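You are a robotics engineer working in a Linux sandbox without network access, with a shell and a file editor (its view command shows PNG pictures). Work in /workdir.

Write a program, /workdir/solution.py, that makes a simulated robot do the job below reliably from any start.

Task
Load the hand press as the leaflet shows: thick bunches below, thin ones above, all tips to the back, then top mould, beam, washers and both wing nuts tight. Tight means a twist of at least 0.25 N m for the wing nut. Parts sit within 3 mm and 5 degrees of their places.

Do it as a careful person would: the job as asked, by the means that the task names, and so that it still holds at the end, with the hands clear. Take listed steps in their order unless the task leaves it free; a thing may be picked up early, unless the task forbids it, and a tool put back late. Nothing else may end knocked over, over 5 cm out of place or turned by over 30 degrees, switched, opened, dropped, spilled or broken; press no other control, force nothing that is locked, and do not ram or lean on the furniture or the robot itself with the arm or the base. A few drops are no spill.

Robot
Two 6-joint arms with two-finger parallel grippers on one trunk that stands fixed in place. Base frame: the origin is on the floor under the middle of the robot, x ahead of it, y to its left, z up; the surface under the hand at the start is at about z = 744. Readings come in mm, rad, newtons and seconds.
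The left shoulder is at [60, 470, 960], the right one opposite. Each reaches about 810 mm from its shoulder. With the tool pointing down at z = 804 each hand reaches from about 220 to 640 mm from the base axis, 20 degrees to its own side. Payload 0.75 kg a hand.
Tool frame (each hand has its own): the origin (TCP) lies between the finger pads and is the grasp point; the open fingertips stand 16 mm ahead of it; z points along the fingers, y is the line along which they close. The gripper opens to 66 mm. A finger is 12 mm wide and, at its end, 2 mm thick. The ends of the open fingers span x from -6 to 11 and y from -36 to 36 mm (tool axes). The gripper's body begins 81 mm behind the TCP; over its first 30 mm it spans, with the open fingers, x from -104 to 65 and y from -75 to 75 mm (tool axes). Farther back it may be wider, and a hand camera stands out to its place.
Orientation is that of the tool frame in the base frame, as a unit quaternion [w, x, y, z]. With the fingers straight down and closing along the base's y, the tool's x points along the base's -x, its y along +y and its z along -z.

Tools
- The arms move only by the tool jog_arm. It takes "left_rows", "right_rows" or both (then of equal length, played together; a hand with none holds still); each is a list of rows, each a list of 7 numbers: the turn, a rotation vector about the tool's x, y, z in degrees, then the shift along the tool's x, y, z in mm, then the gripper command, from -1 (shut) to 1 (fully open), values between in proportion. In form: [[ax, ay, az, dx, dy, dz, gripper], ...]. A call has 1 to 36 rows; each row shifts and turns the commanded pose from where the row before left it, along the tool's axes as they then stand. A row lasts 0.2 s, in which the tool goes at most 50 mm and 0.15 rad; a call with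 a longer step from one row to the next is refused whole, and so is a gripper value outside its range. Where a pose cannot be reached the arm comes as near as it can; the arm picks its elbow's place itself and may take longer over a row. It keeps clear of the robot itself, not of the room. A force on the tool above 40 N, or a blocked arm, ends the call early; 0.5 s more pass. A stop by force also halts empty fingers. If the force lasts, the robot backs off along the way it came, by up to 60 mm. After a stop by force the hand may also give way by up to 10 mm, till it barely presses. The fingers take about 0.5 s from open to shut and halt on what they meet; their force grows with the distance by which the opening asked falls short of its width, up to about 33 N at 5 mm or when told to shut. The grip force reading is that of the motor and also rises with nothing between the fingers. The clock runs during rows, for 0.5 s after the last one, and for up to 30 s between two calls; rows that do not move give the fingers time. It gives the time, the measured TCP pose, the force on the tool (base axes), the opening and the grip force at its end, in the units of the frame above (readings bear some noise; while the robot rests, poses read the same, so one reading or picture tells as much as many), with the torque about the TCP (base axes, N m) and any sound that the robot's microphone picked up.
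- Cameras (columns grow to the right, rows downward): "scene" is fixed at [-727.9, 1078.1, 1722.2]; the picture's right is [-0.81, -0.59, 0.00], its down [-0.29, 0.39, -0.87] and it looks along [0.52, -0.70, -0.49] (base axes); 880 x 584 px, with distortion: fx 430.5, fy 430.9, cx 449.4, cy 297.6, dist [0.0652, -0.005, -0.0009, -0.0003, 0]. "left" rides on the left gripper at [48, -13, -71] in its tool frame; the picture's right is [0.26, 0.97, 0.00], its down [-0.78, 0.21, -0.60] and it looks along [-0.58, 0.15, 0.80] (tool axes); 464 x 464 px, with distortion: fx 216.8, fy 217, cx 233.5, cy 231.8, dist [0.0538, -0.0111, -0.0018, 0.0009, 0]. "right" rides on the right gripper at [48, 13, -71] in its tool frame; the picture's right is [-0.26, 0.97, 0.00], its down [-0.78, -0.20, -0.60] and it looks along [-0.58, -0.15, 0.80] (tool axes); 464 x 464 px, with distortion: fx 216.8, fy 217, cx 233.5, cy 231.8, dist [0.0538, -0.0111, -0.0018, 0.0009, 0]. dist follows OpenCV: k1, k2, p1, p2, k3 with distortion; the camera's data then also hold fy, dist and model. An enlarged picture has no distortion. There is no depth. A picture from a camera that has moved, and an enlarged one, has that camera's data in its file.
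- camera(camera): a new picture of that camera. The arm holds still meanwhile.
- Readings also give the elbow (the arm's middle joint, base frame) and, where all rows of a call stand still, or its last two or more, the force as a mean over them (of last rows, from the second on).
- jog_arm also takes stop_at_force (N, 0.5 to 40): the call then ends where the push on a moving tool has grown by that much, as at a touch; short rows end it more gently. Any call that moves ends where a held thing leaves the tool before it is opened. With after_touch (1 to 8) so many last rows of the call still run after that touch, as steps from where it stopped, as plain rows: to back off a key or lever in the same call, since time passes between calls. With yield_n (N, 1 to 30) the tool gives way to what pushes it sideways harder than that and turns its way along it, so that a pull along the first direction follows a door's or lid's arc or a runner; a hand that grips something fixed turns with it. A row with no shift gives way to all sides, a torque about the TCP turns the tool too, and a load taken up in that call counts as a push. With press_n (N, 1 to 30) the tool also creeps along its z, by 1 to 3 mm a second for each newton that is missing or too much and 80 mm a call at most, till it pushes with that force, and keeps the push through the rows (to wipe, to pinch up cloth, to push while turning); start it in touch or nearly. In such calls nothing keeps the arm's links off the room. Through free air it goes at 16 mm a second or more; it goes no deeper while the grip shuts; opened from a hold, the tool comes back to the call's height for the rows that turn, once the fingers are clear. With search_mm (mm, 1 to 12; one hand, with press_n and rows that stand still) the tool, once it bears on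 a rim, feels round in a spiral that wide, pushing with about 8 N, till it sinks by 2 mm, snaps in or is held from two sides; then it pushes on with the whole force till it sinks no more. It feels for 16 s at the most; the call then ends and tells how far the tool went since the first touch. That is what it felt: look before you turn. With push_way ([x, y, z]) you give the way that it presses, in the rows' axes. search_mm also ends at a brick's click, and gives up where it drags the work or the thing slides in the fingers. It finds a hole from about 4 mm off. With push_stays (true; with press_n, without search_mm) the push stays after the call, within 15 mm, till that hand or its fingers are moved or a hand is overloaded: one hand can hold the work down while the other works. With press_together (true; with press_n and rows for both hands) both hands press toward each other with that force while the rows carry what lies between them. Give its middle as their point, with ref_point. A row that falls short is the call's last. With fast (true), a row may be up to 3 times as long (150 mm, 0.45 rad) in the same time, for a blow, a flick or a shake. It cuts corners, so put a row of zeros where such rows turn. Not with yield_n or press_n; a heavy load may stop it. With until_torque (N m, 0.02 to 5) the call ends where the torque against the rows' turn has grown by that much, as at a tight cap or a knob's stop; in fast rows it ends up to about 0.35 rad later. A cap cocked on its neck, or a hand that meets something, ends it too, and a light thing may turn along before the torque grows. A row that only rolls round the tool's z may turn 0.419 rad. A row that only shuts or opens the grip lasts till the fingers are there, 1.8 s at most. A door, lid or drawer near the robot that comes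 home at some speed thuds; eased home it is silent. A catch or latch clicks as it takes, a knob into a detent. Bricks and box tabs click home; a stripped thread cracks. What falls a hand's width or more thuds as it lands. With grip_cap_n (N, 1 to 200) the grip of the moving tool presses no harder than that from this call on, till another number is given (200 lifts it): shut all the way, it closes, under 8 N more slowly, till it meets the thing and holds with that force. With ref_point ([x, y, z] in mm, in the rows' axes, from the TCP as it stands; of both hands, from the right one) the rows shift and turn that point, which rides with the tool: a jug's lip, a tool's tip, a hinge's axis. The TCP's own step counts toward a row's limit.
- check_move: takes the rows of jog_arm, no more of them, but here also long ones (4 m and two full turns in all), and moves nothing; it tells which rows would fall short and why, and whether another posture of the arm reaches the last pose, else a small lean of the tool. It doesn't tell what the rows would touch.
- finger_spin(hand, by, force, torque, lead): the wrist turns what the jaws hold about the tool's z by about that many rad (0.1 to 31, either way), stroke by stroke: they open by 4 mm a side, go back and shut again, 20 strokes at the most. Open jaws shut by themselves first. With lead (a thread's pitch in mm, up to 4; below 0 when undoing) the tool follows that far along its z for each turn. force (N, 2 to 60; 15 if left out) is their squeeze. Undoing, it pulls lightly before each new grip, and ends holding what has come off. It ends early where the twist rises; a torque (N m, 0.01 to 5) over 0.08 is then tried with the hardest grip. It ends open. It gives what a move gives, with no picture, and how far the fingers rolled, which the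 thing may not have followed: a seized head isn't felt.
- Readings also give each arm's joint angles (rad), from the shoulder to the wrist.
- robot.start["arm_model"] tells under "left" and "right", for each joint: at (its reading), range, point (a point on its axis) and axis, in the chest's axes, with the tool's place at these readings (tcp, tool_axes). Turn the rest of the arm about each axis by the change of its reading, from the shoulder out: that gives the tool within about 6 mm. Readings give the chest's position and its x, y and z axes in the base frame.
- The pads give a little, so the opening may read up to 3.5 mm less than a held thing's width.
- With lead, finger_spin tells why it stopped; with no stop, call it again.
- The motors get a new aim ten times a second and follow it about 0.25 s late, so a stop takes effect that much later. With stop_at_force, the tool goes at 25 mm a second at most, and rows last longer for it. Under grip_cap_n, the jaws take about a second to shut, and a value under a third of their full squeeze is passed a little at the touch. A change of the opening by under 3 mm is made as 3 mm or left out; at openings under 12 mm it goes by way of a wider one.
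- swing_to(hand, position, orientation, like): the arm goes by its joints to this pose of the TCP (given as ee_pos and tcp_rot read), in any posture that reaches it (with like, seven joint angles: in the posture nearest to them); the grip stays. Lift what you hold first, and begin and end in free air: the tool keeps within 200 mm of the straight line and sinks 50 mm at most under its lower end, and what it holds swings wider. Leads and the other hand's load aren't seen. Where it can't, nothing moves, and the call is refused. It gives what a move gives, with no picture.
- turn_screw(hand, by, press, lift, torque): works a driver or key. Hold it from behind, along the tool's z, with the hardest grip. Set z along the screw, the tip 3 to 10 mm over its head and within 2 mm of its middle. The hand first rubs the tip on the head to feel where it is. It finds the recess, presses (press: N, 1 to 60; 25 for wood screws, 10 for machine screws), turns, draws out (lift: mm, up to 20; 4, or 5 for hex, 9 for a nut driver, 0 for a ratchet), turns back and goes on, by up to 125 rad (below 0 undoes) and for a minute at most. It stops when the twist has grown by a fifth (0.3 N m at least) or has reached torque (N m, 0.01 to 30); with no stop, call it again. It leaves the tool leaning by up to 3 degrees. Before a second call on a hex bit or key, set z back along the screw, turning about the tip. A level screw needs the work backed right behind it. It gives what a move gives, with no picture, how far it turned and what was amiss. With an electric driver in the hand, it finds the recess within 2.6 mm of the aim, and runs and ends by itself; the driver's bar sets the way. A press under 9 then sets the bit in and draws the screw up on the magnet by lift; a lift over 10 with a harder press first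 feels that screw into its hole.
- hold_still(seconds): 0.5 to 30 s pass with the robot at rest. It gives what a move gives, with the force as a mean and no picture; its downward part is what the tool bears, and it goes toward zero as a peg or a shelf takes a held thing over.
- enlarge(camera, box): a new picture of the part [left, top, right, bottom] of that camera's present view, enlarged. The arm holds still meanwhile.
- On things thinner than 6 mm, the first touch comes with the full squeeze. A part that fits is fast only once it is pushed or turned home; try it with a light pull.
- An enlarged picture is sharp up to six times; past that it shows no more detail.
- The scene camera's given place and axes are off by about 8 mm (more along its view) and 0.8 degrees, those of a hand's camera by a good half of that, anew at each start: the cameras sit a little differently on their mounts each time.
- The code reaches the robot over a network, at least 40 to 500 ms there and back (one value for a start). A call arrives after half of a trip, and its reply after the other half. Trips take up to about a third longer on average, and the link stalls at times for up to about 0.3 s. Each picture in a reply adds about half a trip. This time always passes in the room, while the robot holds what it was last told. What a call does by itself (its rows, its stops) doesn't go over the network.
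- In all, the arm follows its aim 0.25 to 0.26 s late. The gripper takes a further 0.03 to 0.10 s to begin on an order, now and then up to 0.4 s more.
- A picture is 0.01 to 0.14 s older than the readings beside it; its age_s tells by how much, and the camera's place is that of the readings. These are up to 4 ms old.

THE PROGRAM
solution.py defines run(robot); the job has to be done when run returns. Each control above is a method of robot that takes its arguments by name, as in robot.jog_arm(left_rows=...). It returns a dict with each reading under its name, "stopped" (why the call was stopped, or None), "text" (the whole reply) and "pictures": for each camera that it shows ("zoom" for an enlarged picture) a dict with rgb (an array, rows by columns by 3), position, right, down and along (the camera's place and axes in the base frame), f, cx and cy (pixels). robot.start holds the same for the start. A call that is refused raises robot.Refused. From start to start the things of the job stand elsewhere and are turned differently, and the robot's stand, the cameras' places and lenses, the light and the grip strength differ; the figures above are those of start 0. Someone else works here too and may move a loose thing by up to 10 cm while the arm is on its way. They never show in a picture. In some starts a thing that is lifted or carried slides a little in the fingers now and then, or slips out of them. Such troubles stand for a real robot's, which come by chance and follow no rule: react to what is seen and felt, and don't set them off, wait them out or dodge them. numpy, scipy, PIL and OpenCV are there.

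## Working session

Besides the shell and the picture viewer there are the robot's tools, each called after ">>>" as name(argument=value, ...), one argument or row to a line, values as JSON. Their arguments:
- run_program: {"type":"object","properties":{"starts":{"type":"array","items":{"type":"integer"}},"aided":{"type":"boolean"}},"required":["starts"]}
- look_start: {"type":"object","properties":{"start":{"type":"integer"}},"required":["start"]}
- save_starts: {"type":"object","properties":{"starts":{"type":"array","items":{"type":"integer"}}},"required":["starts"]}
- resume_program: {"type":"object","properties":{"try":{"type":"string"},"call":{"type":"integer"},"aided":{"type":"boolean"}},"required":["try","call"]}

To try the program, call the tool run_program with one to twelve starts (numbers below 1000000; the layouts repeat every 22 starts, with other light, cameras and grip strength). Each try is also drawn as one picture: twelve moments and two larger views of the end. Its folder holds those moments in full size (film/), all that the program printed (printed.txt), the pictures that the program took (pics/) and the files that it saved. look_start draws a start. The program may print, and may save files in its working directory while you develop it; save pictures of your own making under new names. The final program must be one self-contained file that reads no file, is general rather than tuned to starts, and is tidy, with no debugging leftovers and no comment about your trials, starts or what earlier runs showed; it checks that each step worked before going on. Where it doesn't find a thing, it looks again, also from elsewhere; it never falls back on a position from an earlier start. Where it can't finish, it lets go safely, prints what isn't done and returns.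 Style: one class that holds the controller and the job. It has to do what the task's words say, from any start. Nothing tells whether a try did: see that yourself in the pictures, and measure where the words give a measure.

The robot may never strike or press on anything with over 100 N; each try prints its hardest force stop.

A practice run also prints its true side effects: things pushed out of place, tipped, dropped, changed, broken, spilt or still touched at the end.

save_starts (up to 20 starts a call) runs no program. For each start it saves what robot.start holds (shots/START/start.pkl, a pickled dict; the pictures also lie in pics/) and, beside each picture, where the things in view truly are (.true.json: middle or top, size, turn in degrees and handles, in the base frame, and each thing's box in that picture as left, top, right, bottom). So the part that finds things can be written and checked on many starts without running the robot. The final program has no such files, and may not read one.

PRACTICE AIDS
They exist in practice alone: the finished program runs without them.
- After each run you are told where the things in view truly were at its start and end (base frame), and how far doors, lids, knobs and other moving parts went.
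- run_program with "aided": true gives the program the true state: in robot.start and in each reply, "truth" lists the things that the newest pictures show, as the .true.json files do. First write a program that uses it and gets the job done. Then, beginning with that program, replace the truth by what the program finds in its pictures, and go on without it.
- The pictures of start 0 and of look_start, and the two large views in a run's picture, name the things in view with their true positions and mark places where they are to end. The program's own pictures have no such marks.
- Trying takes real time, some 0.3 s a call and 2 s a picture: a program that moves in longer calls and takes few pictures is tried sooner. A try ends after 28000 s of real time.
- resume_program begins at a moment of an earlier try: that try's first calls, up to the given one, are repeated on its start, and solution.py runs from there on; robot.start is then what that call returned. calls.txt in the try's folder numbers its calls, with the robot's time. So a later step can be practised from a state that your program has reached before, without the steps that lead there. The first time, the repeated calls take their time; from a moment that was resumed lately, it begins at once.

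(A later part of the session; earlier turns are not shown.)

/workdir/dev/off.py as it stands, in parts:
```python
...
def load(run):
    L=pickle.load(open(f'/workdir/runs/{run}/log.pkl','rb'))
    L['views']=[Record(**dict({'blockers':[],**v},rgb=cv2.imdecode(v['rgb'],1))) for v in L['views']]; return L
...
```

```bash
cd /workdir/dev; cat parts/60_survey.py parts/70_grasp.py parts/75_handle.py parts/90_job.py
```

```text
    # ------------------------------------------------------------------ the survey

    def look_round(self):
        """Pictures of the whole table from both hands."""
        views = []
        for hand in HANDS if self.things else ():
            self.park(hand)
            self.arms[hand].grip = OPEN
        for x, y, z, bearing, lean, roll in SURVEY:
            goals = {hand: self.solve(hand, frame((x, y * side, z), pointing(
                *np.radians([bearing * side, lean, roll * side])))) for hand, side in SIDE.items()}
            count = max(self.row_count(hand, self.arms[hand].q, goals[hand]) for hand in HANDS)
            self.follow({hand: self.joint_line(hand, self.arms[hand].q, goals[hand], count)
                         for hand in HANDS}, rest=2)
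            views += [self.look(hand) for hand in HANDS]
        return views

    def take_stock(self, views):
        seen = self.sightings(views)
        self.calibrate(views, seen, np.repeat([20, 8, 3, 1, 0.6], 5))
        for view in views:
            view.free = self.past_fingers(view)
        for kind in LAYERS:
            thing = Thing(kind, None)
            pose = self.find_flat(thing, views, grid(*REACH, 5, self.table + 22)).pose
            if not self.things:
                self.table = pose[2, 3]
            thing.pose = level(pose, self.table)
            self.things.append(thing)
        self.calibrate(views, seen, [0.6] * 6, self.things)
        self.middle, self.press, self.top, self.beam = self.things
        for kind in ("leaflet", "board", "rack", "rack"):
            places = self.bench_grid(6)
            if kind == "leaflet":
                places = grid((0, -400), (500, 400), 6, 6) + self.press.pose[:3, 3]
            thing = Thing(kind, None)
            thing.pose = level(self.find_flat(thing, views, places).pose, self.table)
            self.things.append(thing)
        self.middle.pose = self.right_way_round(self.middle, self.middle.pose, views)
        for kind, count in SMALL.items():
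            fits = self.find_small(Thing(kind, None), views, self.bench_grid(2.5), count)
            self.things += [Thing(kind, fit.pose) for fit in fits[:count]]

    def right_way_round(self, thing, pose, views):
        """A mould's pose, told from its half turn by the grooves' tips or by the word on its front."""
        def lettering(pose):
            shades = tone(self.top_view(views, apply(pose, grid((24, -65), (62, -40), 1, 18))))
            return shades[13:].mean() - shades[:9].mean()

        def tips(pose):
            return self.fit(thing, pose, self.nearest_views(views, pose[:3, 3]), leeway(ROUGH) / 5, (1, 1)).share

        return max(pose @ turns(Z, (0, 180)), key=lettering if thing.kind == "top mould" else tips)

    # ------------------------------------------------------------------ planning grasps

    def strain(self, hand, q):
        """How awkward postures are: near a joint's limit, stretched out, or with a straight wrist."""
        low, high = self.arms[hand].limits.T
        margins = np.c_[q - low, high - q, q[:, 2] - 0.3, np.abs(q[:, 4]) - 0.15]
        return np.nan_to_num(np.sum(20 * np.exp(-margins / 0.06), 1), nan=np.inf)

    def station(self, shape, pose, rise=HOVER, drop=0, cost=0.0):
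        """A pose of a thing, with the cost of coming down on it by each hand, hold, twin and wrist bend."""
        tools = pose @ shape.twins @ np.array([hold.pose for hold in shape.holds])[:, None]
        upright = (tools[..., 2, 2] < -0.3) & (np.abs(tools[..., 2, 1]) < 0.55)
        costs, tools = np.full((2, *upright.shape, 2), np.inf), tools[upright]
        for (h, hand), (f, flex) in product(enumerate(HANDS), enumerate((1, -1))) if len(tools) else ():
            q, over = (self.solve_all(hand, frame(up * Z) @ tools, flex) for up in (0, rise))
            costs[h, ..., f][upright] = np.where(np.abs(over - q).max(1) < 1.2, 20 * tools[:, 2, 1] ** 2
                                                 + np.maximum(self.strain(hand, q), self.strain(hand, over)), np.inf)
        costs += cost + CRAMP + np.array([hold.cost for hold in shape.holds])[:, None, None]
        return Record(pose=pose, rise=rise, drop=drop, costs=costs.reshape(2 * len(shape.holds), -1), ways={})

    def check_way(self, shape, station, grip, option, obstacles):
        """Adds to the cost of one way down to a station what its lack of room comes to."""
        hand, hold = HANDS[grip // len(shape.holds)], shape.holds[grip % len(shape.holds)]
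        pose, flex = station.pose @ shape.twins[option // 2], (1, -1)[option % 2]
        over, extra = self.solve(hand, moved(pose @ hold.pose, station.rise * Z), flex), np.inf
        for drop in range(0, station.drop + 1, 2):
            q = self.solve(hand, moved(pose @ hold.pose, drop * Z), flex)
            room = -np.inf if q is None else self.arm_room(hand, q, hold.wide, obstacles)
            if room > 0.5 or room < drop - station.drop - 2:
                break
        if room > hold.bite:
            room = min(room, *(self.arm_room(hand, k, hold.wide, obstacles) for k in ((q + over) / 2, over)))
        if room > hold.bite:
            extra = 6 / (room - hold.bite) + 0.3 * drop - CRAMP
        station.costs[grip, option] += extra
        station.ways[grip, option] = Record(hand=hand, hold=hold, pose=pose, over=over, drop=drop, rise=station.rise)

    def cheapest(self, thing, stations, limit):
        """The first pick and put of the cheapest chain of moves from the first station to the last."""
        obstacles, last = self.obstacles([thing]), len(stations) - 1
        least = np.array([station.costs.min(1) for station in stations])
        while True:
            spent, legs = np.r_[0, np.full(last, np.inf)], [[] for _ in stations]
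            for _ in range(3):
                holding = spent[:, None] + least
                arriving = holding.min(0) + least + REGRASP
                grips, origins = arriving.argmin(1), holding.argmin(0)
                legs = [legs[origins[grip]] + [(origins[grip], grip), (k, grip)]
                        if arriving[k, grip] < spent[k] else legs[k] for k, grip in enumerate(grips)]
                spent = np.minimum(spent, arriving.min(1))
            if spent[last] > limit:
                return None
            steps = [(k, grip, stations[k].costs[grip].argmin()) for k, grip in legs[last]]
            if all((grip, option) in stations[k].ways for k, grip, option in steps):
                pick, put = (stations[k].ways[grip, option] for k, grip, option in steps[:2])
                return Record(pick=pick, put=put, direct=len(steps) == 2, cost=spent[last])
            for k, grip, option in steps:
                if (grip, option) not in stations[k].ways:
                    self.check_way(thing.shape, stations[k], grip, option, obstacles)
                    least[k, grip] = stations[k].costs[grip].min()

    def resting_places(self, thing):
        """Stations at which a thing can be laid down to be taken anew."""
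        shape, obstacles = thing.shape, self.obstacles([thing])
        if thing.kind in BUNCHES and not self.middle.done:
            others = self.obstacles([thing, self.middle])
            poses = [self.middle.pose @ frame((x, 0, 31)) @ turn for x in GROOVE_X for turn in turns(Z, (0, 180))]
            return [self.station(shape, pose) for pose in poses if self.clearance(apply(pose, shape.skin), others) > 5]
        outline, stations = shape.skin[::1 + len(shape.skin) // 300], []
        places = grid(*REACH, 30, self.table - shape.skin[:, 2].min()).reshape(-1, 3)
        places = np.vstack([[*thing.pose[:2, 3], places[0, 2]], places[self.on_bench(places, 45)]])
        yaws = np.radians(np.arange(0, 1 if thing.kind == "washer" else 360, 30))
        for hub in (thing.pose[:3, 3], np.array([380, 0, self.table]), np.array([430, 330, self.table])):
            near = places[np.argsort(norm(places - hub))[:40]]
            for yaw in yaws:
                poses = (frame(place, rot_z(yaw) @ self.press.pose[:3, :3]) for place in near)
                free = (pose for pose in poses if self.clearance(apply(pose, outline), obstacles) > 14
                        and self.on_bench(apply(pose, outline), 10).all())
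                stations += [self.station(shape, pose) for pose in islice(free, 1)]
        return stations

    def plan(self, thing, goal, rise):
        """The next pick and put that bring a thing towards a goal, by way of resting places if need be."""
        ends = [self.station(thing.shape, thing.pose), self.station(thing.shape, goal, rise, thing.shape.drop)]
        move = (self.cheapest(thing, ends, 3 * REGRASP)
                or self.cheapest(thing, [ends[0], *self.resting_places(thing), ends[1]], 15 * REGRASP))
        if not move:
            raise Trouble(f"no hand can bring the {thing.kind} to its place")
        return move

    # ------------------------------------------------------------------ handling things

    def refit(self, thing, views, poses=None, spread=None):
        """The fit of a thing at or near the pose that it is taken to have."""
        thing.screens = self.obstacles([thing, *self.of_kind("rack", "board")])
        spread = leeway(thing.shape.loose, thing.pose) if spread is None else spread
        return self.best_fit(thing, [thing.pose] if poses is None else poses, views, spread)

    def close_up(self, hand, thing, side=Z, near=None):
        """An enlarged picture of a thing from close by."""
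        self.face(hand, thing.middle, 120 + thing.shape.size, side, near)
        return self.zoom(hand, apply(thing.pose, thing.shape.skin), 14)

    def inspect(self, hand, thing, near=None):
        """Measures a thing from close by, after seeking it if it is not where it was. Gives the views."""
        missed = []
        while len(missed) < 4:
            sides = [Z] if thing.kind != "wing nut" else [(-0.5, 0.5, 1), (-0.2, -0.5, 1)]
            views = [self.close_up(hand, thing, side, near) for side in sides]
            fit = self.refit(thing, views, thing.pose @ turns(Z, (0, 180) if thing.kind in BUNCHES else (0,)))
            self.say('inspect', thing.kind, fit.share, fit.met, gap(thing.pose, fit.pose)[:3])  #DBG
            if self.convincing(thing, fit):
                thing.pose = self.right_way_round(thing, fit.pose, views) if "mould" in thing.kind else fit.pose
                return views
            missed.append(thing.pose[:3, 3])
            self.seek(hand, thing, missed)
        raise Trouble(f"the {thing.kind} is nowhere to be seen")

    @staticmethod
    def convincing(thing, fit, part=0.3):
        return fit.share > 0.62 and fit.met > part * len(thing.shape.edges)

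    def seek(self, hand, thing, missed):
        """Looks for a thing, first round where it was and then all over, but not where it has been missed."""
        if len(missed) == 1:
            self.face(hand, thing.middle, 230 + thing.shape.size)
            views, span = [self.look(hand)], 170 + thing.shape.size
        else:
            views, span = self.look_round(), np.inf
        if thing.kind in FLAT:
            thing.pose = self.find_flat(thing, views, self.bench_grid(5, thing.middle, span) + 12 * Z).pose
            return
        for fit in self.find_small(thing, views, self.bench_grid(2, thing.middle, span), 1):
            if fit.worth > 0.08 and all(norm(fit.pose[:3, 3] - place) > 10 for place in missed[1:]):
                thing.pose = fit.pose
                return

    def pick(self, thing, way, views):
        hand, hold, arm = way.hand, way.hold, self.arms[way.hand]
        arm.grip, thing.pose = hold.wide, way.pose
        self.travel(hand, way.over)
        view = self.look(hand)
        spread = leeway(thing.shape.loose, thing.pose) / 2
        fit = self.fit(thing, thing.pose, [view], spread)
        self.say('hover', fit.share, fit.met, gap(thing.pose, fit.pose)[:3], np.degrees(np.arcsin(self.tool(hand)[2, :2])))  #DBG
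        if not self.convincing(thing, fit, 0.1):
            raise Trouble(f"the {thing.kind} has moved")
        thing.pose = self.fit(thing, fit.pose, [*views, view], spread).pose
        grasp = thing.pose @ hold.pose
        self.settle(hand, moved(grasp, 16 * Z), 1.5, 4)
        self.settle(hand, grasp, 1.2, 1, 3)
        self.say('at grasp', gap(grasp, self.tool(hand)))  #DBG
        self.set_grip(hand, 0, 1, grip_cap_n=thing.shape.squeeze)
        self.say('shut', self.opening(hand), self.reading[hand + '_grasp_force'])  #DBG
        if abs(self.opening(hand) - hold.width + 1) > 3.5:
            raise Trouble(f"the fingers missed the {thing.kind}")
        arm.held, arm.way, arm.load = thing, way, thing.shape.weight
        arm.hold = moved(inverse(hold.pose), (inverse(self.tool(hand)) @ grasp)[:3, 3] * (1, 0, 1))
        self.glide(hand, moved(grasp, way.rise * Z), 8)

    def feel_hold(self, hand, views):
        """Measures how a hand holds its thing, which may have slid in the fingers."""
        arm, tool = self.arms[hand], self.tool(hand)
        arm.held.pose = tool @ arm.hold
        fit = self.refit(arm.held, views, spread=lever(arm.held.pose[:3, 3] - tool[:3, 3]) @ leeway(SLIDE, tool))
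        self.say('hold', fit.share, fit.met, gap(arm.hold, inverse(tool) @ fit.pose), np.sqrt(np.diag(fit.doubt))[:3])  #DBG
        if not self.still_holds(hand):
            raise Trouble(f"the {arm.held.kind} has slipped out")
        arm.hold = inverse(tool) @ fit.pose

    def put(self, way, base):
        hand, arm = way.hand, self.arms[way.hand]
        self.travel(hand, way.over)
        views = [self.look(hand)]
        self.feel_hold(hand, views)
        goal = way.pose
        if base:
            fit = self.refit(base, views)
            self.say('base', fit.share, fit.met, gap(base.pose, fit.pose), np.sqrt(np.diag(fit.doubt))[:3], way.drop, np.degrees(np.arcsin(self.tool(hand)[2, :2])))  #DBG
            goal = fit.pose @ inverse(base.pose) @ goal
        tool = moved(goal @ inverse(arm.hold), (way.drop + 0.5) * Z)
        self.settle(hand, moved(tool, 8 * Z), 1.5, 4)
        self.settle(hand, tool, 0.7, 1, 4)
        self.say('at put', gap(tool, self.tool(hand)))  #DBG
        arm.held.pose = moved(self.tool(hand) @ arm.hold, -way.drop * Z)
        arm.held, arm.load = None, 0.0
        self.set_grip(hand, way.hold.wide, 1, grip_cap_n=200)
        self.glide(hand, moved(tool, (HOVER - way.drop) * Z), 12)

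    def let_go(self, hand):
        """Lays back whatever a hand still holds, and lifts the hand clear."""
        arm = self.arms[hand]
        if arm.held and self.still_holds(hand):
            self.put(arm.way, None)
        arm.held, arm.load = None, 0.0
        if arm.grip == 0:
            self.set_grip(hand, min(OPEN, self.opening(hand) + 10), 1, grip_cap_n=200)
            self.follow({hand: self.joint_line(hand, arm.q, self.raised(hand, arm.q, HOVER))})

    # ------------------------------------------------------------------ the job

    def advance(self, thing, goal, base):
        """Makes one move that brings a thing towards a pose. Gives the hand if it has got there."""
        hand = "left" if thing.pose[1, 3] > 0 else "right"
        self.park(OTHER[hand])
        views = self.inspect(hand, thing)
        move = self.plan(thing, goal, HOVER)
        self.say('plan', move.pick.hand, move.cost, move.direct)  #DBG
        self.park(OTHER[move.pick.hand])
        self.pick(thing, move.pick, views)
        self.put(move.put, base if move.direct else None)
        return move.direct and move.put.hand

    def bring(self, thing, goal, base):
        for _ in range(8):
            try:
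                if hand := self.advance(thing, goal, base):
                    return hand
            except Trouble as trouble:
                self.say('TROUBLE', trouble)  #DBG
                for hand in HANDS:
                    self.let_go(hand)
```

```bash
cd /workdir/dev; for f in build.py dbg.py dry.py off.py plot.py v1.py p1.py t7.py; do echo "#### $f"; cat $f; done
```

```text
#### build.py
import sys,glob,pickle,zlib,base64
def source(): return ''.join(open(f).read() for f in sorted(glob.glob('/workdir/dev/parts/*.py')))
if __name__=='__main__':
    s=source()
    if len(sys.argv)>1:
        s+=open('/workdir/dev/dbg.py').read()+'\nSTATE=None\n'
        if len(sys.argv)>2:
            m=pickle.load(open(f'/workdir/runs/{sys.argv[2]}/log.pkl','rb'))['marks'][sys.argv[3]]
            s+='STATE=%r\n'%base64.b64encode(zlib.compress(m)); print('resume at call',pickle.loads(m)['ncall'])
        s+=open(sys.argv[1]).read()
    compile(s,'solution.py','exec'); open('/workdir/solution.py','w').write(s)
#### dbg.py


import pickle, time, traceback, base64, zlib
np.set_printoptions(precision=2, suppress=True, linewidth=200)
class Dbg(PressLoader):
    def __init__(s, robot, state=None):
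        s.ncall = 0; s.log = []; s.vlog = []; s.txt = open('log.txt', 'w'); s.marks = {}
        if state is None: super().__init__(robot)
        else:
            s.__dict__.update(pickle.loads(zlib.decompress(base64.b64decode(state)))); s.robot = robot; unpack(s)
    def call(s, name, **k):
        t = time.time(); r = super().call(name, **k); s.ncall += 1
        s.log.append(dict(n=s.ncall, name=name, k={a: b for a, b in k.items() if 'rows' not in a}, wall=time.time() - t, r={a: b for a, b in r.items() if a not in ('pictures', 'text')}, q={h: s.arms[h].q.copy() for h in HANDS}, cmd={h: s.arms[h].command.copy() for h in HANDS}))
        if r.get('stopped'): s.say('STOPPED', r['stopped'])
        odd = {a: b for a, b in r.items() if not a.startswith(('left_', 'right_', 'chest', 'clock', 'truth', 'text', 'pictures', 'stopped', 'taken')) and 'joints allow' not in a}
        if odd and name != 'enlarge': s.say('ODD', odd)
        if 'truth' in r: s.truth = r['truth']
        return r
    def make_view(s, hand, picture):
        v = super().make_view(hand, picture); v.n = s.ncall
        d = {a: b for a, b in v.__dict__.items() if a not in ('light', 'free')}; d['rgb'] = cv2.imencode('.jpg', v.rgb, [cv2.IMWRITE_JPEG_QUALITY, 96, cv2.IMWRITE_JPEG_SAMPLING_FACTOR, cv2.IMWRITE_JPEG_SAMPLING_FACTOR_444])[1]; d['things'] = [(t.kind, t.pose.copy()) for t in s.things]; s.vlog.append(d); return v
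    def say(s, *a): print('[%d %.0fs]' % (s.ncall, s.reading['clock']), *[round(float(x), 2) if isinstance(x, float) else x for x in a], file=s.txt, flush=True)
    def mark(s, name):
        D = {k: v for k, v in s.__dict__.items() if k not in ('robot', 'log', 'vlog', 'txt', 'marks')}
        s.marks[name] = pickle.dumps(pack(D)); s.say('MARK', name)
    def finish(s, **extra):
        pickle.dump(dict(log=s.log, views=s.vlog, marks=s.marks, start=s.robot.start, **extra), open('log.pkl', 'wb'))
def session(robot, body):
    d = Dbg(robot, STATE)
    if STATE is not None:
        d.reading = dict(robot.start)
    try: body(d)
    except Exception: d.say(traceback.format_exc()); print(traceback.format_exc()[-80:])
    d.finish()
def show(T): return np.r_[T[:3, 3], np.degrees(heading(T[:3, 0])), T[:2, 2] * 1000].round(1)

def pack(D):
    T = D['things']; ix = lambda v: ('#', T.index(v)) if isinstance(v, Thing) else v
    D = {k: ix(v) for k, v in D.items()}; D['things'] = [{k: ix(v) for k, v in vars(t).items() if k not in ('shape', 'screens')} for t in T]
    D['arms'] = {h: Record(**{k: ix(v) for k, v in vars(a).items()}) for h, a in D['arms'].items()}; return D
def unpack(s):
    T = [Thing(t['kind'], t['pose']) for t in s.things]
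    for t, u in zip(T, s.things): t.__dict__.update(u)
    s.things = T
    for o in [s, *T, *s.arms.values()]:
        for k, v in list(vars(o).items()):
            if isinstance(v, tuple) and len(v) == 2 and isinstance(v[0], str) and v[0] == '#': setattr(o, k, T[v[1]])
def get(d, kind): return [t for t in d.things if t.kind == kind][0]
def ball(c, r): return np.array(c) + r * np.r_[np.eye(3), -np.eye(3)]
def lag(d, h='left'): a = d.arms[h]; T, p, x = d.chain(h, a.q); return (np.linalg.solve(np.vstack([np.cross(x, T[:3, 3] - p).T, x.T]), gap(T, a.command)) * 1000).round(0)
def tell(d, name): d.say([(t['centre'], t['yaw'], t['tilt']) for t in getattr(d, 'truth', []) if name in t['name']])
def state(d, tag, h='left'): d.say(tag, d.tool(h)[:3, 3] - Z * d.table, 'open', d.opening(h), d.reading[h + '_grasp_force'], 'lag', lag(d, h), 'F', d.reading[h + '_wrist_force'], d.reading[h + '_ft_torque'])
#### dry.py
"""python3 dry.py : runs ../solution.py's body with a kinematic stand-in (needs a STATE)"""
import os; os.environ['OPENBLAS_NUM_THREADS']='1'; os.chdir('/tmp')
exec(compile(open('/workdir/solution.py').read(),'/workdir/solution.py','exec'))
class Dry(Dbg):
    def call(s,name,**k): s.ncall+=1; return dict(stopped=None,text='')
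    def follow(s,paths,**k):
        for h,p in paths.items(): assert all(q is not None for q in p); s.arms[h].q=p[-1]
        s.ncall+=1
    def set_grip(s,h,o,*a,**k): s.arms[h].grip=o; s.reading[h+'_opening']=o
    def look(s,h): return s.prepare(Record(hand=h,q=s.arms[h].q,rgb=np.zeros((464,464,3),np.uint8),opening=s.opening(h),blockers=[],**vars(s.lens(h))))
    def zoom(s,h,p): return s.look(h)
    def say(s,*a): print('[%d]'%s.ncall,*a)
d=Dry(None,STATE); d.vlog=[{}]; body(d)
#### off.py
"""offline helpers: from off import *"""
import os; os.environ['OPENBLAS_NUM_THREADS']='1'
import build, sys, glob, json, types
open('/tmp/sol_%d.py'%os.getpid(),'w').write(build.source()); exec(compile(build.source(),'/tmp/sol_%d.py'%os.getpid(),'exec'))
import pickle, time
from plot import *
np.set_printoptions(precision=2,suppress=True,linewidth=200)
def load(run):
    L=pickle.load(open(f'/workdir/runs/{run}/log.pkl','rb'))
    L['views']=[Record(**dict({'blockers':[],**v},rgb=cv2.imdecode(v['rgb'],1))) for v in L['views']]; return L
def fresh(start): return PressLoader(Record(start=start))
def restore(L,name):
    d=PressLoader.__new__(PressLoader); d.__dict__.update(pickle.loads(L['marks'][name])); unpack(d); return d
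S12=[0,1,2,3,4,5,6,8,11,12,14,17]
S20=list(range(20))
def survey(s): return load(('006' if s in S12 else '017')+f'_start{s}')
def cal(s):
    L=survey(s); d=fresh(L['start']); V,D=pickle.load(open(f'/tmp/cal{s}.pkl','rb')); d.__dict__.update(D); unpack(d)
    for h in HANDS: d.arms[h].limits=fresh(L['start']).arms[h].limits
    return d,[d.prepare(v) for v in V],L

def overlay(d,v,items,scale=1.0):
    im=cv2.resize(v.rgb[...,::-1],None,fx=scale,fy=scale,interpolation=cv2.INTER_CUBIC if scale>1 else cv2.INTER_AREA)
    for th,pose in items:
        _,U,N=d.shown_edges(v,th,pose)
        for u in U: cv2.circle(im,tuple(np.round(((u+.5)*scale-.5)*8).astype(int)),6,(255,255,0),-1,cv2.LINE_AA,3)
    return im
def show(T): return np.r_[T[:3,3],np.degrees(heading(T[:3,0])),T[:2,2]*1000]

def pack(D):
    T = D['things']; ix = lambda v: ('#', T.index(v)) if isinstance(v, Thing) else v
    D = {k: ix(v) for k, v in D.items()}; D['things'] = [{k: ix(v) for k, v in vars(t).items() if k not in ('shape', 'screens')} for t in T]
    D['arms'] = {h: Record(**{k: ix(v) for k, v in vars(a).items()}) for h, a in D['arms'].items()}; return D
def unpack(s):
    T = [Thing(t['kind'], t['pose']) for t in s.things]
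    for t, u in zip(T, s.things): t.__dict__.update(u)
    s.things = T
    for o in [s, *T, *s.arms.values()]:
        for k, v in list(vars(o).items()):
            if isinstance(v, tuple) and len(v) == 2 and isinstance(v[0], str) and v[0] == '#': setattr(o, k, T[v[1]])
def truth(d,L):
    """true things, shifted into our frame by the big parts"""
    T=L['start']['truth']; names={'middle mould':'middle mould','top mould':'top mould','beam':'press beam'}
    A=np.array([[t for t in T if t['name']==names[th.kind]][0]['centre'][:2] for th in d.things if th.kind in names]); B=np.array([th.pose[:2,3] for th in d.things if th.kind in names])
    return [dict(t,centre=np.array(t['centre'])+np.r_[(B-A).mean(0),0]) for t in T]
#### plot.py
import numpy as np, cv2
COL=[(200,0,0),(0,0,220),(0,150,0),(0,140,220),(180,0,180),(0,0,0),(150,150,0),(90,90,90)]
def plot(series,title='',w=300,h=240,line=True):
    im=np.full((h,w,3),255,np.uint8)
    X=np.concatenate([np.asarray(s[0],float) for s in series]);Y=np.concatenate([np.asarray(s[1],float) for s in series])
    x0,x1,y0,y1=X.min(),X.max()+1e-9,Y.min(),Y.max()+1e-9
    T=lambda x,y:(int(40+(x-x0)/(x1-x0)*(w-50)),int(h-20-(y-y0)/(y1-y0)*(h-40)))
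    if y0<0<y1: cv2.line(im,T(x0,0),T(x1,0),(200,200,200))
    if x0<0<x1: cv2.line(im,T(0,y0),T(0,y1),(200,200,200))
    for i,(x,y) in enumerate(series):
        P=[T(a,b) for a,b in zip(x,y)]
        for p in P: cv2.circle(im,p,1 if line else 2,COL[i%8],-1)
        if line: cv2.polylines(im,[np.array(P)],False,COL[i%8],1,cv2.LINE_AA)
    f=lambda t,p:cv2.putText(im,t,p,0,0.38,(0,0,0),1,cv2.LINE_AA)
    f(title,(60,12));f('%.3g'%y1,(0,24));f('%.3g'%y0,(0,h-20));f('%.3g'%x0,(35,h-5));f('%.3g'%x1,(w-40,h-5))
    return im
def mosaic(ims,n,path='/tmp/m.png'):
    H=max(i.shape[0] for i in ims);W=max(i.shape[1] for i in ims)
    ims=[np.pad(i,((0,H-i.shape[0]),(0,W-i.shape[1]),(0,0))) for i in ims]
    while len(ims)%n: ims.append(ims[0]*0)
    cv2.imwrite(path,np.vstack([np.hstack(ims[i:i+n]) for i in range(0,len(ims),n)]))
#### v1.py
from off import *
import os
run=sys.argv[1]; print(open(f'../runs/{run}/log.txt').read()[-9000:]); L=load(run); sz=int(sys.argv[2]) if len(sys.argv)>2 else 300
ims=[]
for v in L['views']:
    if v.focal[0]>230:
        im=cv2.resize(v.rgb[...,::-1],(sz,sz),interpolation=cv2.INTER_AREA); cv2.putText(im,str(v.n),(3,14),0,.5,(0,255,255),1); ims.append(im)
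if ims: mosaic(ims,min(len(ims),1800//sz))
#### p1.py
from off import *
from multiprocessing import Pool
cv2.setNumThreads(1)
def one(s):
    d,V,L=cal(s); out='%2d'%s; t0=time.time()
    for kind,xs,z in STEPS:
        out+=' |'
        for x,th in zip(xs,d.of_kind(kind)):
            goal=d.press.pose@frame((x,0,z)); o=''
            for _ in range(4):
                if KIND and kind not in KIND: break
                try: m=d.plan(th,goal,HOVER if kind in BUNCHES else max(20,ROD_TOP+10-z))
                except Trouble: o+='XXX'; break
                if not o: o='%d'%m.cost
                o+=m.pick.hand[0]; th.pose=m.put.pose
                if m.direct: break
            th.pose=goal; th.done=True; out+=' '+o if o else ''
    print(out,'%.0fs'%(time.time()-t0),flush=True)
KIND=os.environ.get('K')
with Pool(2) as p: p.map(one,list(map(int,sys.argv[1:])) or S20,1)
#### t7.py
def body(d):
    t0=time.time()
    V=[d.make_view(h,d.robot.start['pictures'][h]) for h in HANDS]+d.look_round(); t1=time.time(); d.take_stock(V); d.mark('surveyed'); d.say(t1-t0,time.time()-t1)
    for x,th in zip(GROOVE_X[[0,5,1,4]],d.of_kind('thick bunch')):
        goal=d.press.pose@frame((x,0,36))
        h=d.bring(th,goal,d.press); th.done=True
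        v=d.close_up(h,th); f=d.refit(th,[v]); g=d.refit(d.press,[v]); r=inverse(g.pose@frame((x,0,36)))@f.pose
        d.say('RESULT',f.share,g.share,r[:3,3],np.degrees(r[[0,2],1]),time.time()-t0)
def run(robot): session(robot,body)
```

View /workdir/start0/pics/000_scene.png

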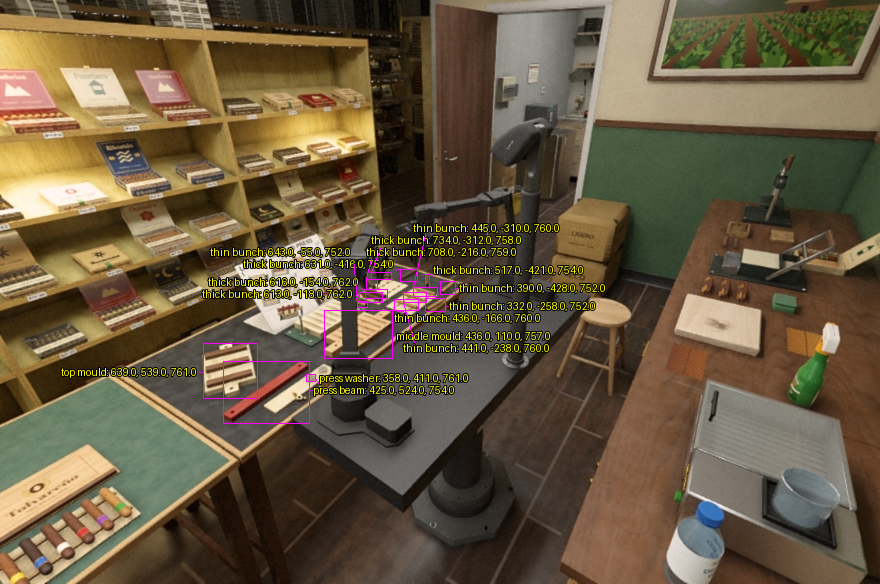

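```bash
cd /workdir/dev; cat c1.py c7.py c18.py t3.py t4.py; ls /tmp/cal*.pkl; ls ../runs | tr '\n' ' '
```

```text
from off import *
from multiprocessing import Pool
cv2.setNumThreads(1)
def one(s):
    L=survey(s); d=fresh(L['start']); V=[d.prepare(v) for v in L['views']]; t=time.time()
    d.take_stock(V); d.top.pose=d.right_way_round(d.top,d.top.pose,V)
    print(s,len(d.things),'%.2f'%min(d.fit(th,th.pose,V,leeway(ROUGH),(1,)).share for th in d.things[:4]),'%.0fs'%(time.time()-t),end=' | ',flush=True)
    for v in V: del v.light
    pickle.dump((V,pack({k:v for k,v in vars(d).items() if k not in ('robot','reading')})),open(f'/tmp/cal{s}.pkl','wb'))
with Pool(2) as p: p.map(one,list(map(int,sys.argv[1:])) or S20,1)
from off import *
ims=[]
for s in map(int,sys.argv[1:]):
    d,V,L=cal(s); C=d.top_view(V,grid((150,-700),(900,800),1.7,d.table+10))
    im=np.ascontiguousarray(C.astype(np.uint8).transpose(1,0,2)[::-1,::-1,::-1]); cv2.putText(im,str(s),(3,20),0,.7,(0,255,255),2); ims.append(im)
mosaic(ims,2)
from off import *
L=load('019_start4'); d=restore(L,'surveyed'); W={v.n:v for v in L['views']}; ims=[]
print(list(W)[20:32])
for n in (35,37,44,54,56,63,72,85):
    v=d.prepare(W[n]); T=[e['r']['truth'] for e in L['log'] if e['n']==n][0]
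    t=min((t for t in T if t['name']=='thick bunch'),key=lambda t:norm(t['centre']-apply(v.pose,60*Z)))
    th=Thing('thick bunch',frame(t['centre'],rot_z(np.radians(t['yaw']-90)))); f=d.best_fit(th,[th.pose],[v],leeway((5,5,.2,.001,.001,.03)) if n not in (44,63,85) else leeway((5,5,3,.05,.05,.03)))
    print(n,t['centre'],t['tilt'],f.pose[:3,3]); ims.append(overlay(d,v,[(th,f.pose)],470/v.rgb.shape[0]))
print(d.table,v.rgb.shape,W[35].rgb.shape)
mosaic(ims,4)
def watch(d,n,tag,rod=0):
    P=get(d,'press').pose; v=d.zoom('right',ball(n.pose[:3,3]+8*Z,34)); f=d.fit(n,d.search(n,n.pose,[v],[1,1,1.5,.02,.02,.1],8),[v],[.5,.5,2,.03,.03,.2],(1.5,1,.5)); d.vlog[-1]['fit']=f.pose
    d.say(tag,'nut',show(inverse(P@frame([ROD_X[rod],0,130]))@f.pose),'%.2f'%f.share,'hand says',show(inverse(P@frame([ROD_X[rod],0,130]))@n.pose)); return f.pose
def body(d):
    if STATE is None:
        V=[d.make_view(h,d.robot.start['pictures'][h]) for h in HANDS]+d.look_round(); d.take_stock(V); d.mark('surveyed')
    A=d.arms['left']; P=get(d,'press').pose; n=Thing('wing nut',frame([496.3,307.1,d.table],rot_z(np.radians(-21)))); O=d.obstacles(); d.things.append(n)
    top=apply(P,[-131,0,130]); d.face('right',top,380,unit([-0.2,-1,0.3]))
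    h=n.shape.holds[11]; a=d.access('left',h,[n.pose],O,40); H=h.pose
    d.travel('left',a.over); v=d.zoom('left',ball(n.pose[:3,3]+10*Z,32)); f=d.fit(n,d.search(n,n.pose,[v],[2,2,.3,0,0,.05],8),[v],[3,3,.3,.003,.003,.1],(1.5,1,.5)); d.say(show(f.pose),f.share); n.pose=f.pose
    G=n.pose@H; A.grip=36; d.settle('left',moved(G,12*Z)); d.settle('left',G,.7,.8); d.set_grip('left',0,5); state(d,'shut')
    A.held=n; A.hold=inverse(d.tool('left'))@n.pose; A.hold[1,3]=0; d.glide('left',moved(G,40*Z))
    T=frame(top,rot_z(np.radians(-10))); d.travel('left',d.solve('left',moved(T,30*Z)@inverse(A.hold))); d.settle('left',moved(T,10*Z)@inverse(A.hold))
    n.pose=d.tool('left')@A.hold; vs=[d.zoom(h,ball(n.pose[:3,3]+5*Z,34)) for h in HANDS]; f=d.fit(n,n.pose,vs,[2,2,2,.05,.05,.05],(2,1.5,1,.5)); d.say('hold',gap(n.pose,f.pose),f.share); A.hold=inverse(d.tool('left'))@f.pose
    d.settle('left',moved(T,3*Z)@inverse(A.hold),.6,1); n.pose=d.tool('left')@A.hold; watch(d,n,'over'); d.mark('over')
    d.glide('left',moved(T,-8*Z)@inverse(A.hold),3,free=False,rest=2); state(d,'down'); n.pose=d.tool('left')@A.hold; watch(d,n,'down')
    for a in (15,30,45,60,90):
        d.glide('left',moved(T,-8*Z,-np.radians(a)*Z)@inverse(A.hold),3,free=False,rest=2); state(d,a); n.pose=d.tool('left')@A.hold; watch(d,n,a)
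    d.mark('turned')
    d.glide('left',moved(d.tool('left'),8*Z),3,free=False,rest=2); state(d,'pull'); n.pose=d.tool('left')@A.hold; watch(d,n,'pull')
def run(robot): session(robot,body)
def watch(d,n,tag,rod=0):
    P=get(d,'press').pose@frame([ROD_X[rod],0,130]); v=[d.zoom(h,ball(n.pose[:3,3]+8*Z,34)) for h in HANDS]
    f=max((d.fit(n,moved(n.pose,(0,0,0),a*Z),v,[.3,.3,2,.01,.01,.2],(2,1.5,1,.5)) for a in np.radians(np.arange(0,180,12))),key=lambda f:f.met); n.pose=f.pose
    d.say(tag,'nut',show(inverse(P)@f.pose),'%.2f'%f.share)
def body(d):
    A=d.arms['left']; P=get(d,'press').pose; n=get(d,'wing nut'); top=apply(P,[-131,0,130])
    d.set_grip('left',34); A.held=None; d.glide('left',moved(d.tool('left'),40*Z)); watch(d,n,'free'); d.mark('on')
    h=pinches([0],15,(15,24),0,0)[16]; R=rot_z(np.radians(-60))
    at=lambda a,z: frame(top+[19*np.cos(a),19*np.sin(a),z],R)@h.pose
    for k in range(3):
        a0=heading(n.pose[:,0])+np.pi/2; z0=n.pose[2,3]-top[2]; A.grip=0
        d.travel('left',d.solve('left',at(a0,z0+30))); d.settle('left',at(a0,z0)); state(d,'in')
        if k==0:
          for j in range(8):
            S=(j+np.arange(1,5)/4)*np.pi/3
            d.follow({'left':[d.solve('left',at(a0-s,z0-s*1.5/6.28)) for s in S]},free=False); e=(d.tool('left')@inverse(h.pose))[:3,3]-top; d.say('r %.1f lag %.0f z %.1f'%(norm(e[:2]),np.degrees(wrap(heading(e)-a0+S[-1])),e[2])); d.zoom('right',ball(n.pose[:3,3]+8*Z,34))
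        else:
            S=np.arange(1,14*3*k+1)*2*np.pi/14
            d.follow({'left':[d.solve('left',at(a0-s,z0-s*1.5/6.28)) for s in S]},free=False); e=(d.tool('left')@inverse(h.pose))[:3,3]-top; d.say('r %.1f lag %.0f z %.1f'%(norm(e[:2]),np.degrees(wrap(heading(e)-a0+S[-1])),e[2]))
        d.glide('left',moved(d.tool('left'),40*Z)); d.set_grip('left',60); watch(d,n,'cranked')
def run(robot): session(robot,body)
/tmp/cal0.pkl
/tmp/cal1.pkl
/tmp/cal10.pkl
/tmp/cal11.pkl
/tmp/cal12.pkl
/tmp/cal13.pkl
/tmp/cal14.pkl
/tmp/cal15.pkl
/tmp/cal16.pkl
/tmp/cal17.pkl
/tmp/cal18.pkl
/tmp/cal19.pkl
/tmp/cal2.pkl
/tmp/cal3.pkl
/tmp/cal4.pkl
/tmp/cal5.pkl
/tmp/cal6.pkl
/tmp/cal7.pkl
/tmp/cal8.pkl
/tmp/cal9.pkl
002_start0 003_start0 004_start0 004_start6 005_start0 006_start0 006_start1 006_start11 006_start12 006_start14 006_start17 006_start2 006_start3 006_start4 006_start5 006_start6 006_start8 007_start0 008_start0 008_start11 008_start4 009_start4 010_start4 011_start4 012_start4 013_start4 014_start4 015_start4 016_start4 017_start10 017_start13 017_start15 017_start16 017_start18 017_start19 017_start7 017_start9 018_start4 019_start4 019_start7 
```

```bash
cd /workdir/dev; python3 c1.py; python3 c7.py 0 4 8 14
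```

```text
1 24 0.93 23s | 0 24 0.92 23s | 2 24 0.93 21s | 3 24 0.93 24s | 4 24 0.95 23s | 5 24 0.94 23s | 6 24 0.92 23s | 7 24 0.93 23s | 8 24 0.92 23s | 9 24 0.94 23s | 10 24 0.93 22s | 11 24 0.93 23s | 12 24 0.93 23s | 13 24 0.89 23s | 14 24 0.94 23s | 15 24 0.92 23s | 16 24 0.93 24s | 17 24 0.92 22s | 18 24 0.92 22s | 19 24 0.92 21s | 
```

View /tmp/m.png

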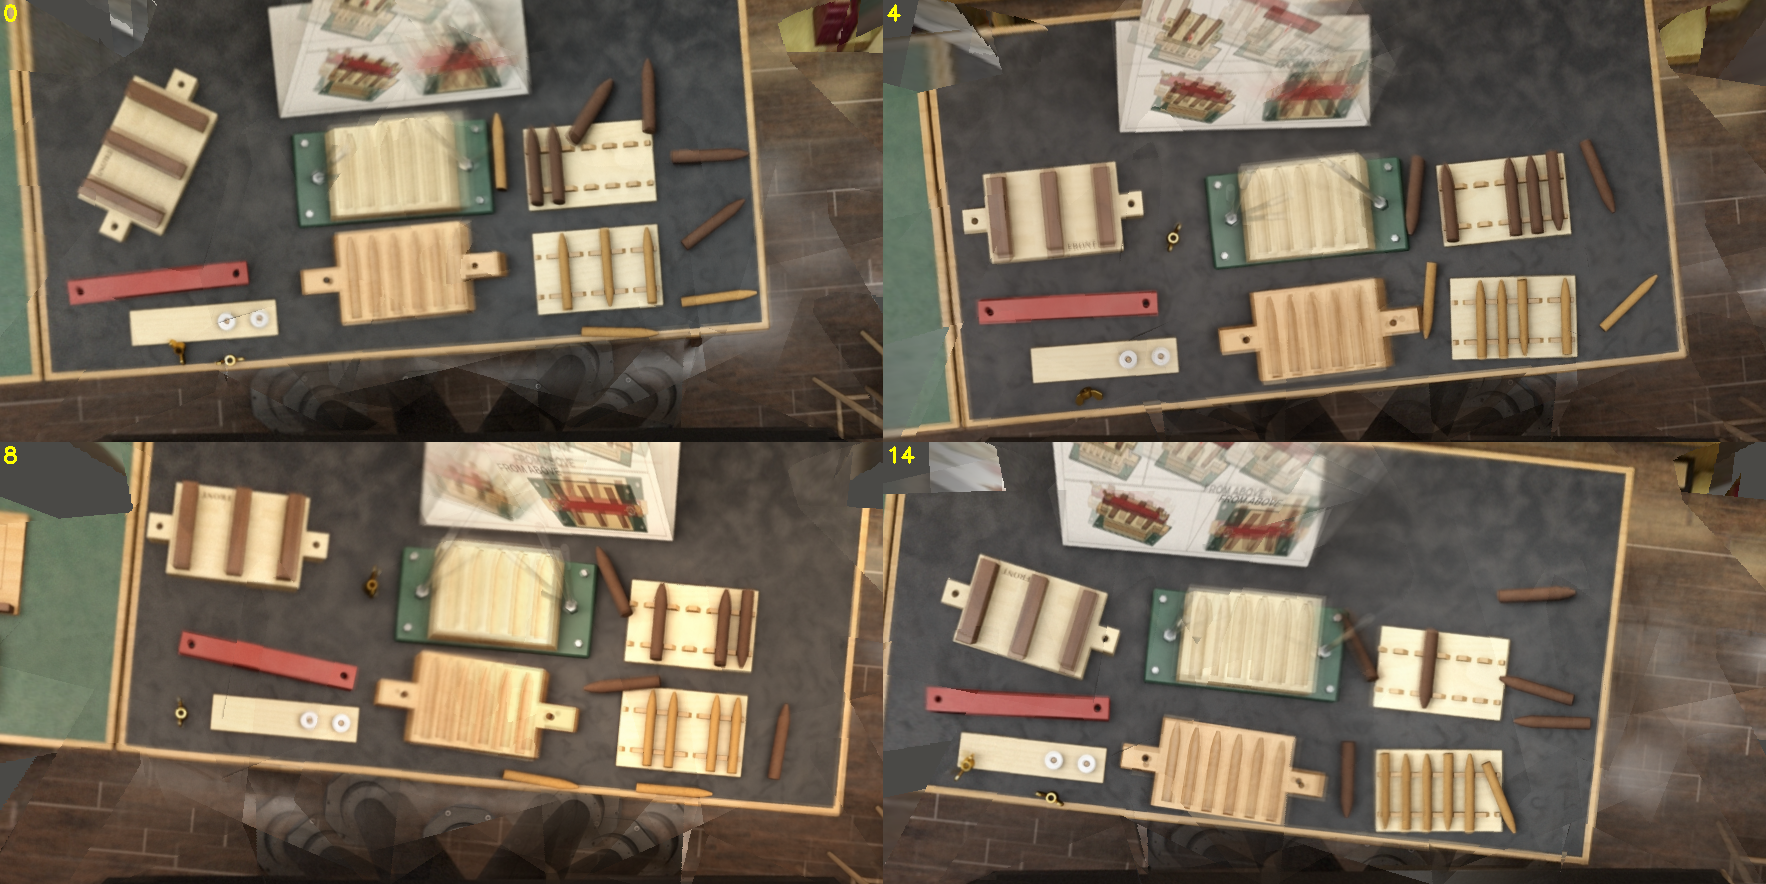

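```bash
cd /workdir/dev; python3 - <<'E'
from off import *
L=load('019_start4'); print({v.rgb.shape for v in L['views']}); print(L['start']['truth'][:3]); print([t['name'] for t in L['start']['truth']])
E
tail -n 42 ../runs/019_start4/log.txt | cut -c1-170
```

```text
{(464, 464, 3)}
[{'name': 'middle mould', 'centre': [345.0, 57.0, 749.0], 'size': [344.0, 150.0, 26.0], 'yaw': -84.0, 'tilt': 0, 'foot_top_z': [736.0, 762.0]}, {'name': 'top mould', 'centre': [542.0, 510.0, 752.0], 'size': [300.0, 150.0, 34.0], 'yaw': -84.0, 'tilt': 0, 'foot_top_z': [735.0, 769.0]}, {'name': 'press beam', 'centre': [382.0, 485.0, 745.0], 'size': [300.0, 38.0, 20.0], 'yaw': -87.0, 'tilt': 0, 'foot_top_z': [735.0, 755.0]}]
['middle mould', 'top mould', 'press beam', 'thick bunch', 'thick bunch', 'thick bunch', 'thick bunch', 'thick bunch', 'thick bunch', 'thin bunch', 'thin bunch', 'thin bunch', 'thin bunch', 'thin bunch', 'thin bunch', 'press washer']
[145 279s] shut 19.9 6.9
[146 281s] TROUBLE no free way for the arm
[148 282s] hold 0.84 49 [-0.98  0.02 -0.5  -0.    0.05  0.  ] [0.77 0.3  0.38]
[150 285s] at put [ 0.48 -0.3   0.2  -0.    0.   -0.01]
[154 294s] inspect thick bunch 0.86 59 [ 0.49  0.13 -0.67]
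[154 294s] plan right 21.82 True
[156 300s] hover 0.87 61 [ 0.35  0.23 -1.26] [29.91  5.43]
[158 303s] at grasp [-0.32  0.04  0.6   0.    0.    0.  ]
[159 304s] shut 19.9 6.3
[160 306s] TROUBLE no free way for the arm
[162 307s] hold 0.88 50 [-0.1  -0.19  0.41 -0.    0.02  0.01] [0.74 0.3  0.37]
[165 311s] at put [ 0.22 -0.62 -0.26  0.    0.    0.  ]
[169 320s] inspect thick bunch 0.88 61 [-0.71  1.56 -1.06]
[169 320s] plan right 22.04 True
[171 326s] hover 0.91 64 [ 0.15  0.49 -0.45] [31.66  7.06]
[175 330s] at grasp [ 0.04 -0.02  0.52 -0.   -0.    0.  ]
[176 332s] shut 19.9 7.7
[177 334s] TROUBLE no free way for the arm
[179 335s] hold 0.86 49 [-0.04 -0.18 -0.09  0.    0.02  0.  ] [0.74 0.3  0.39]
[182 339s] at put [ 0.52  0.13  0.13  0.    0.   -0.  ]
[186 348s] inspect thick bunch 0.9 63 [-0.73  0.4  -1.04]
[186 348s] plan right 22.26 True
[188 354s] hover 0.93 65 [ 0.28 -0.08 -0.37] [33.19  4.79]
[190 356s] at grasp [ 0.22  1.05  0.81  0.   -0.    0.  ]
[191 358s] shut 19.9 7.2
[192 359s] TROUBLE no free way for the arm
[194 361s] hold 0.91 52 [ 0.51 -0.12 -0.31 -0.01  0.    0.  ] [0.72 0.3  0.41]
[196 364s] at put [-0.59 -0.34  0.4   0.    0.    0.  ]
[198 366s] Traceback (most recent call last):
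  File "solution.py", line 1516, in session
    try: body(d)
         ~~~~^^^
  File "solution.py", line 1545, in body
    v=d.close_up(h,th); f=d.refit(th,[v]); g=d.refit(d.press,[v]); r=inverse(g.pose@frame((x,0,36)))@f.pose
  File "solution.py", line 1363, in close_up
    self.face(hand, thing.middle, 120 + thing.shape.size, side, near)
    ~~~~~~~~~^^^^^^^^^^^^^^^^^^^^^^^^^^^^^^^^^^^^^^^^^^^^^^^^^^^^^^^^
  File "solution.py", line 1196, in face
    arm, obstacles = self.arms[hand], self.obstacles() + self.arm_solids(OTHER[hand])
                     ~~~~~~~~~^^^^^^
KeyError: None
```

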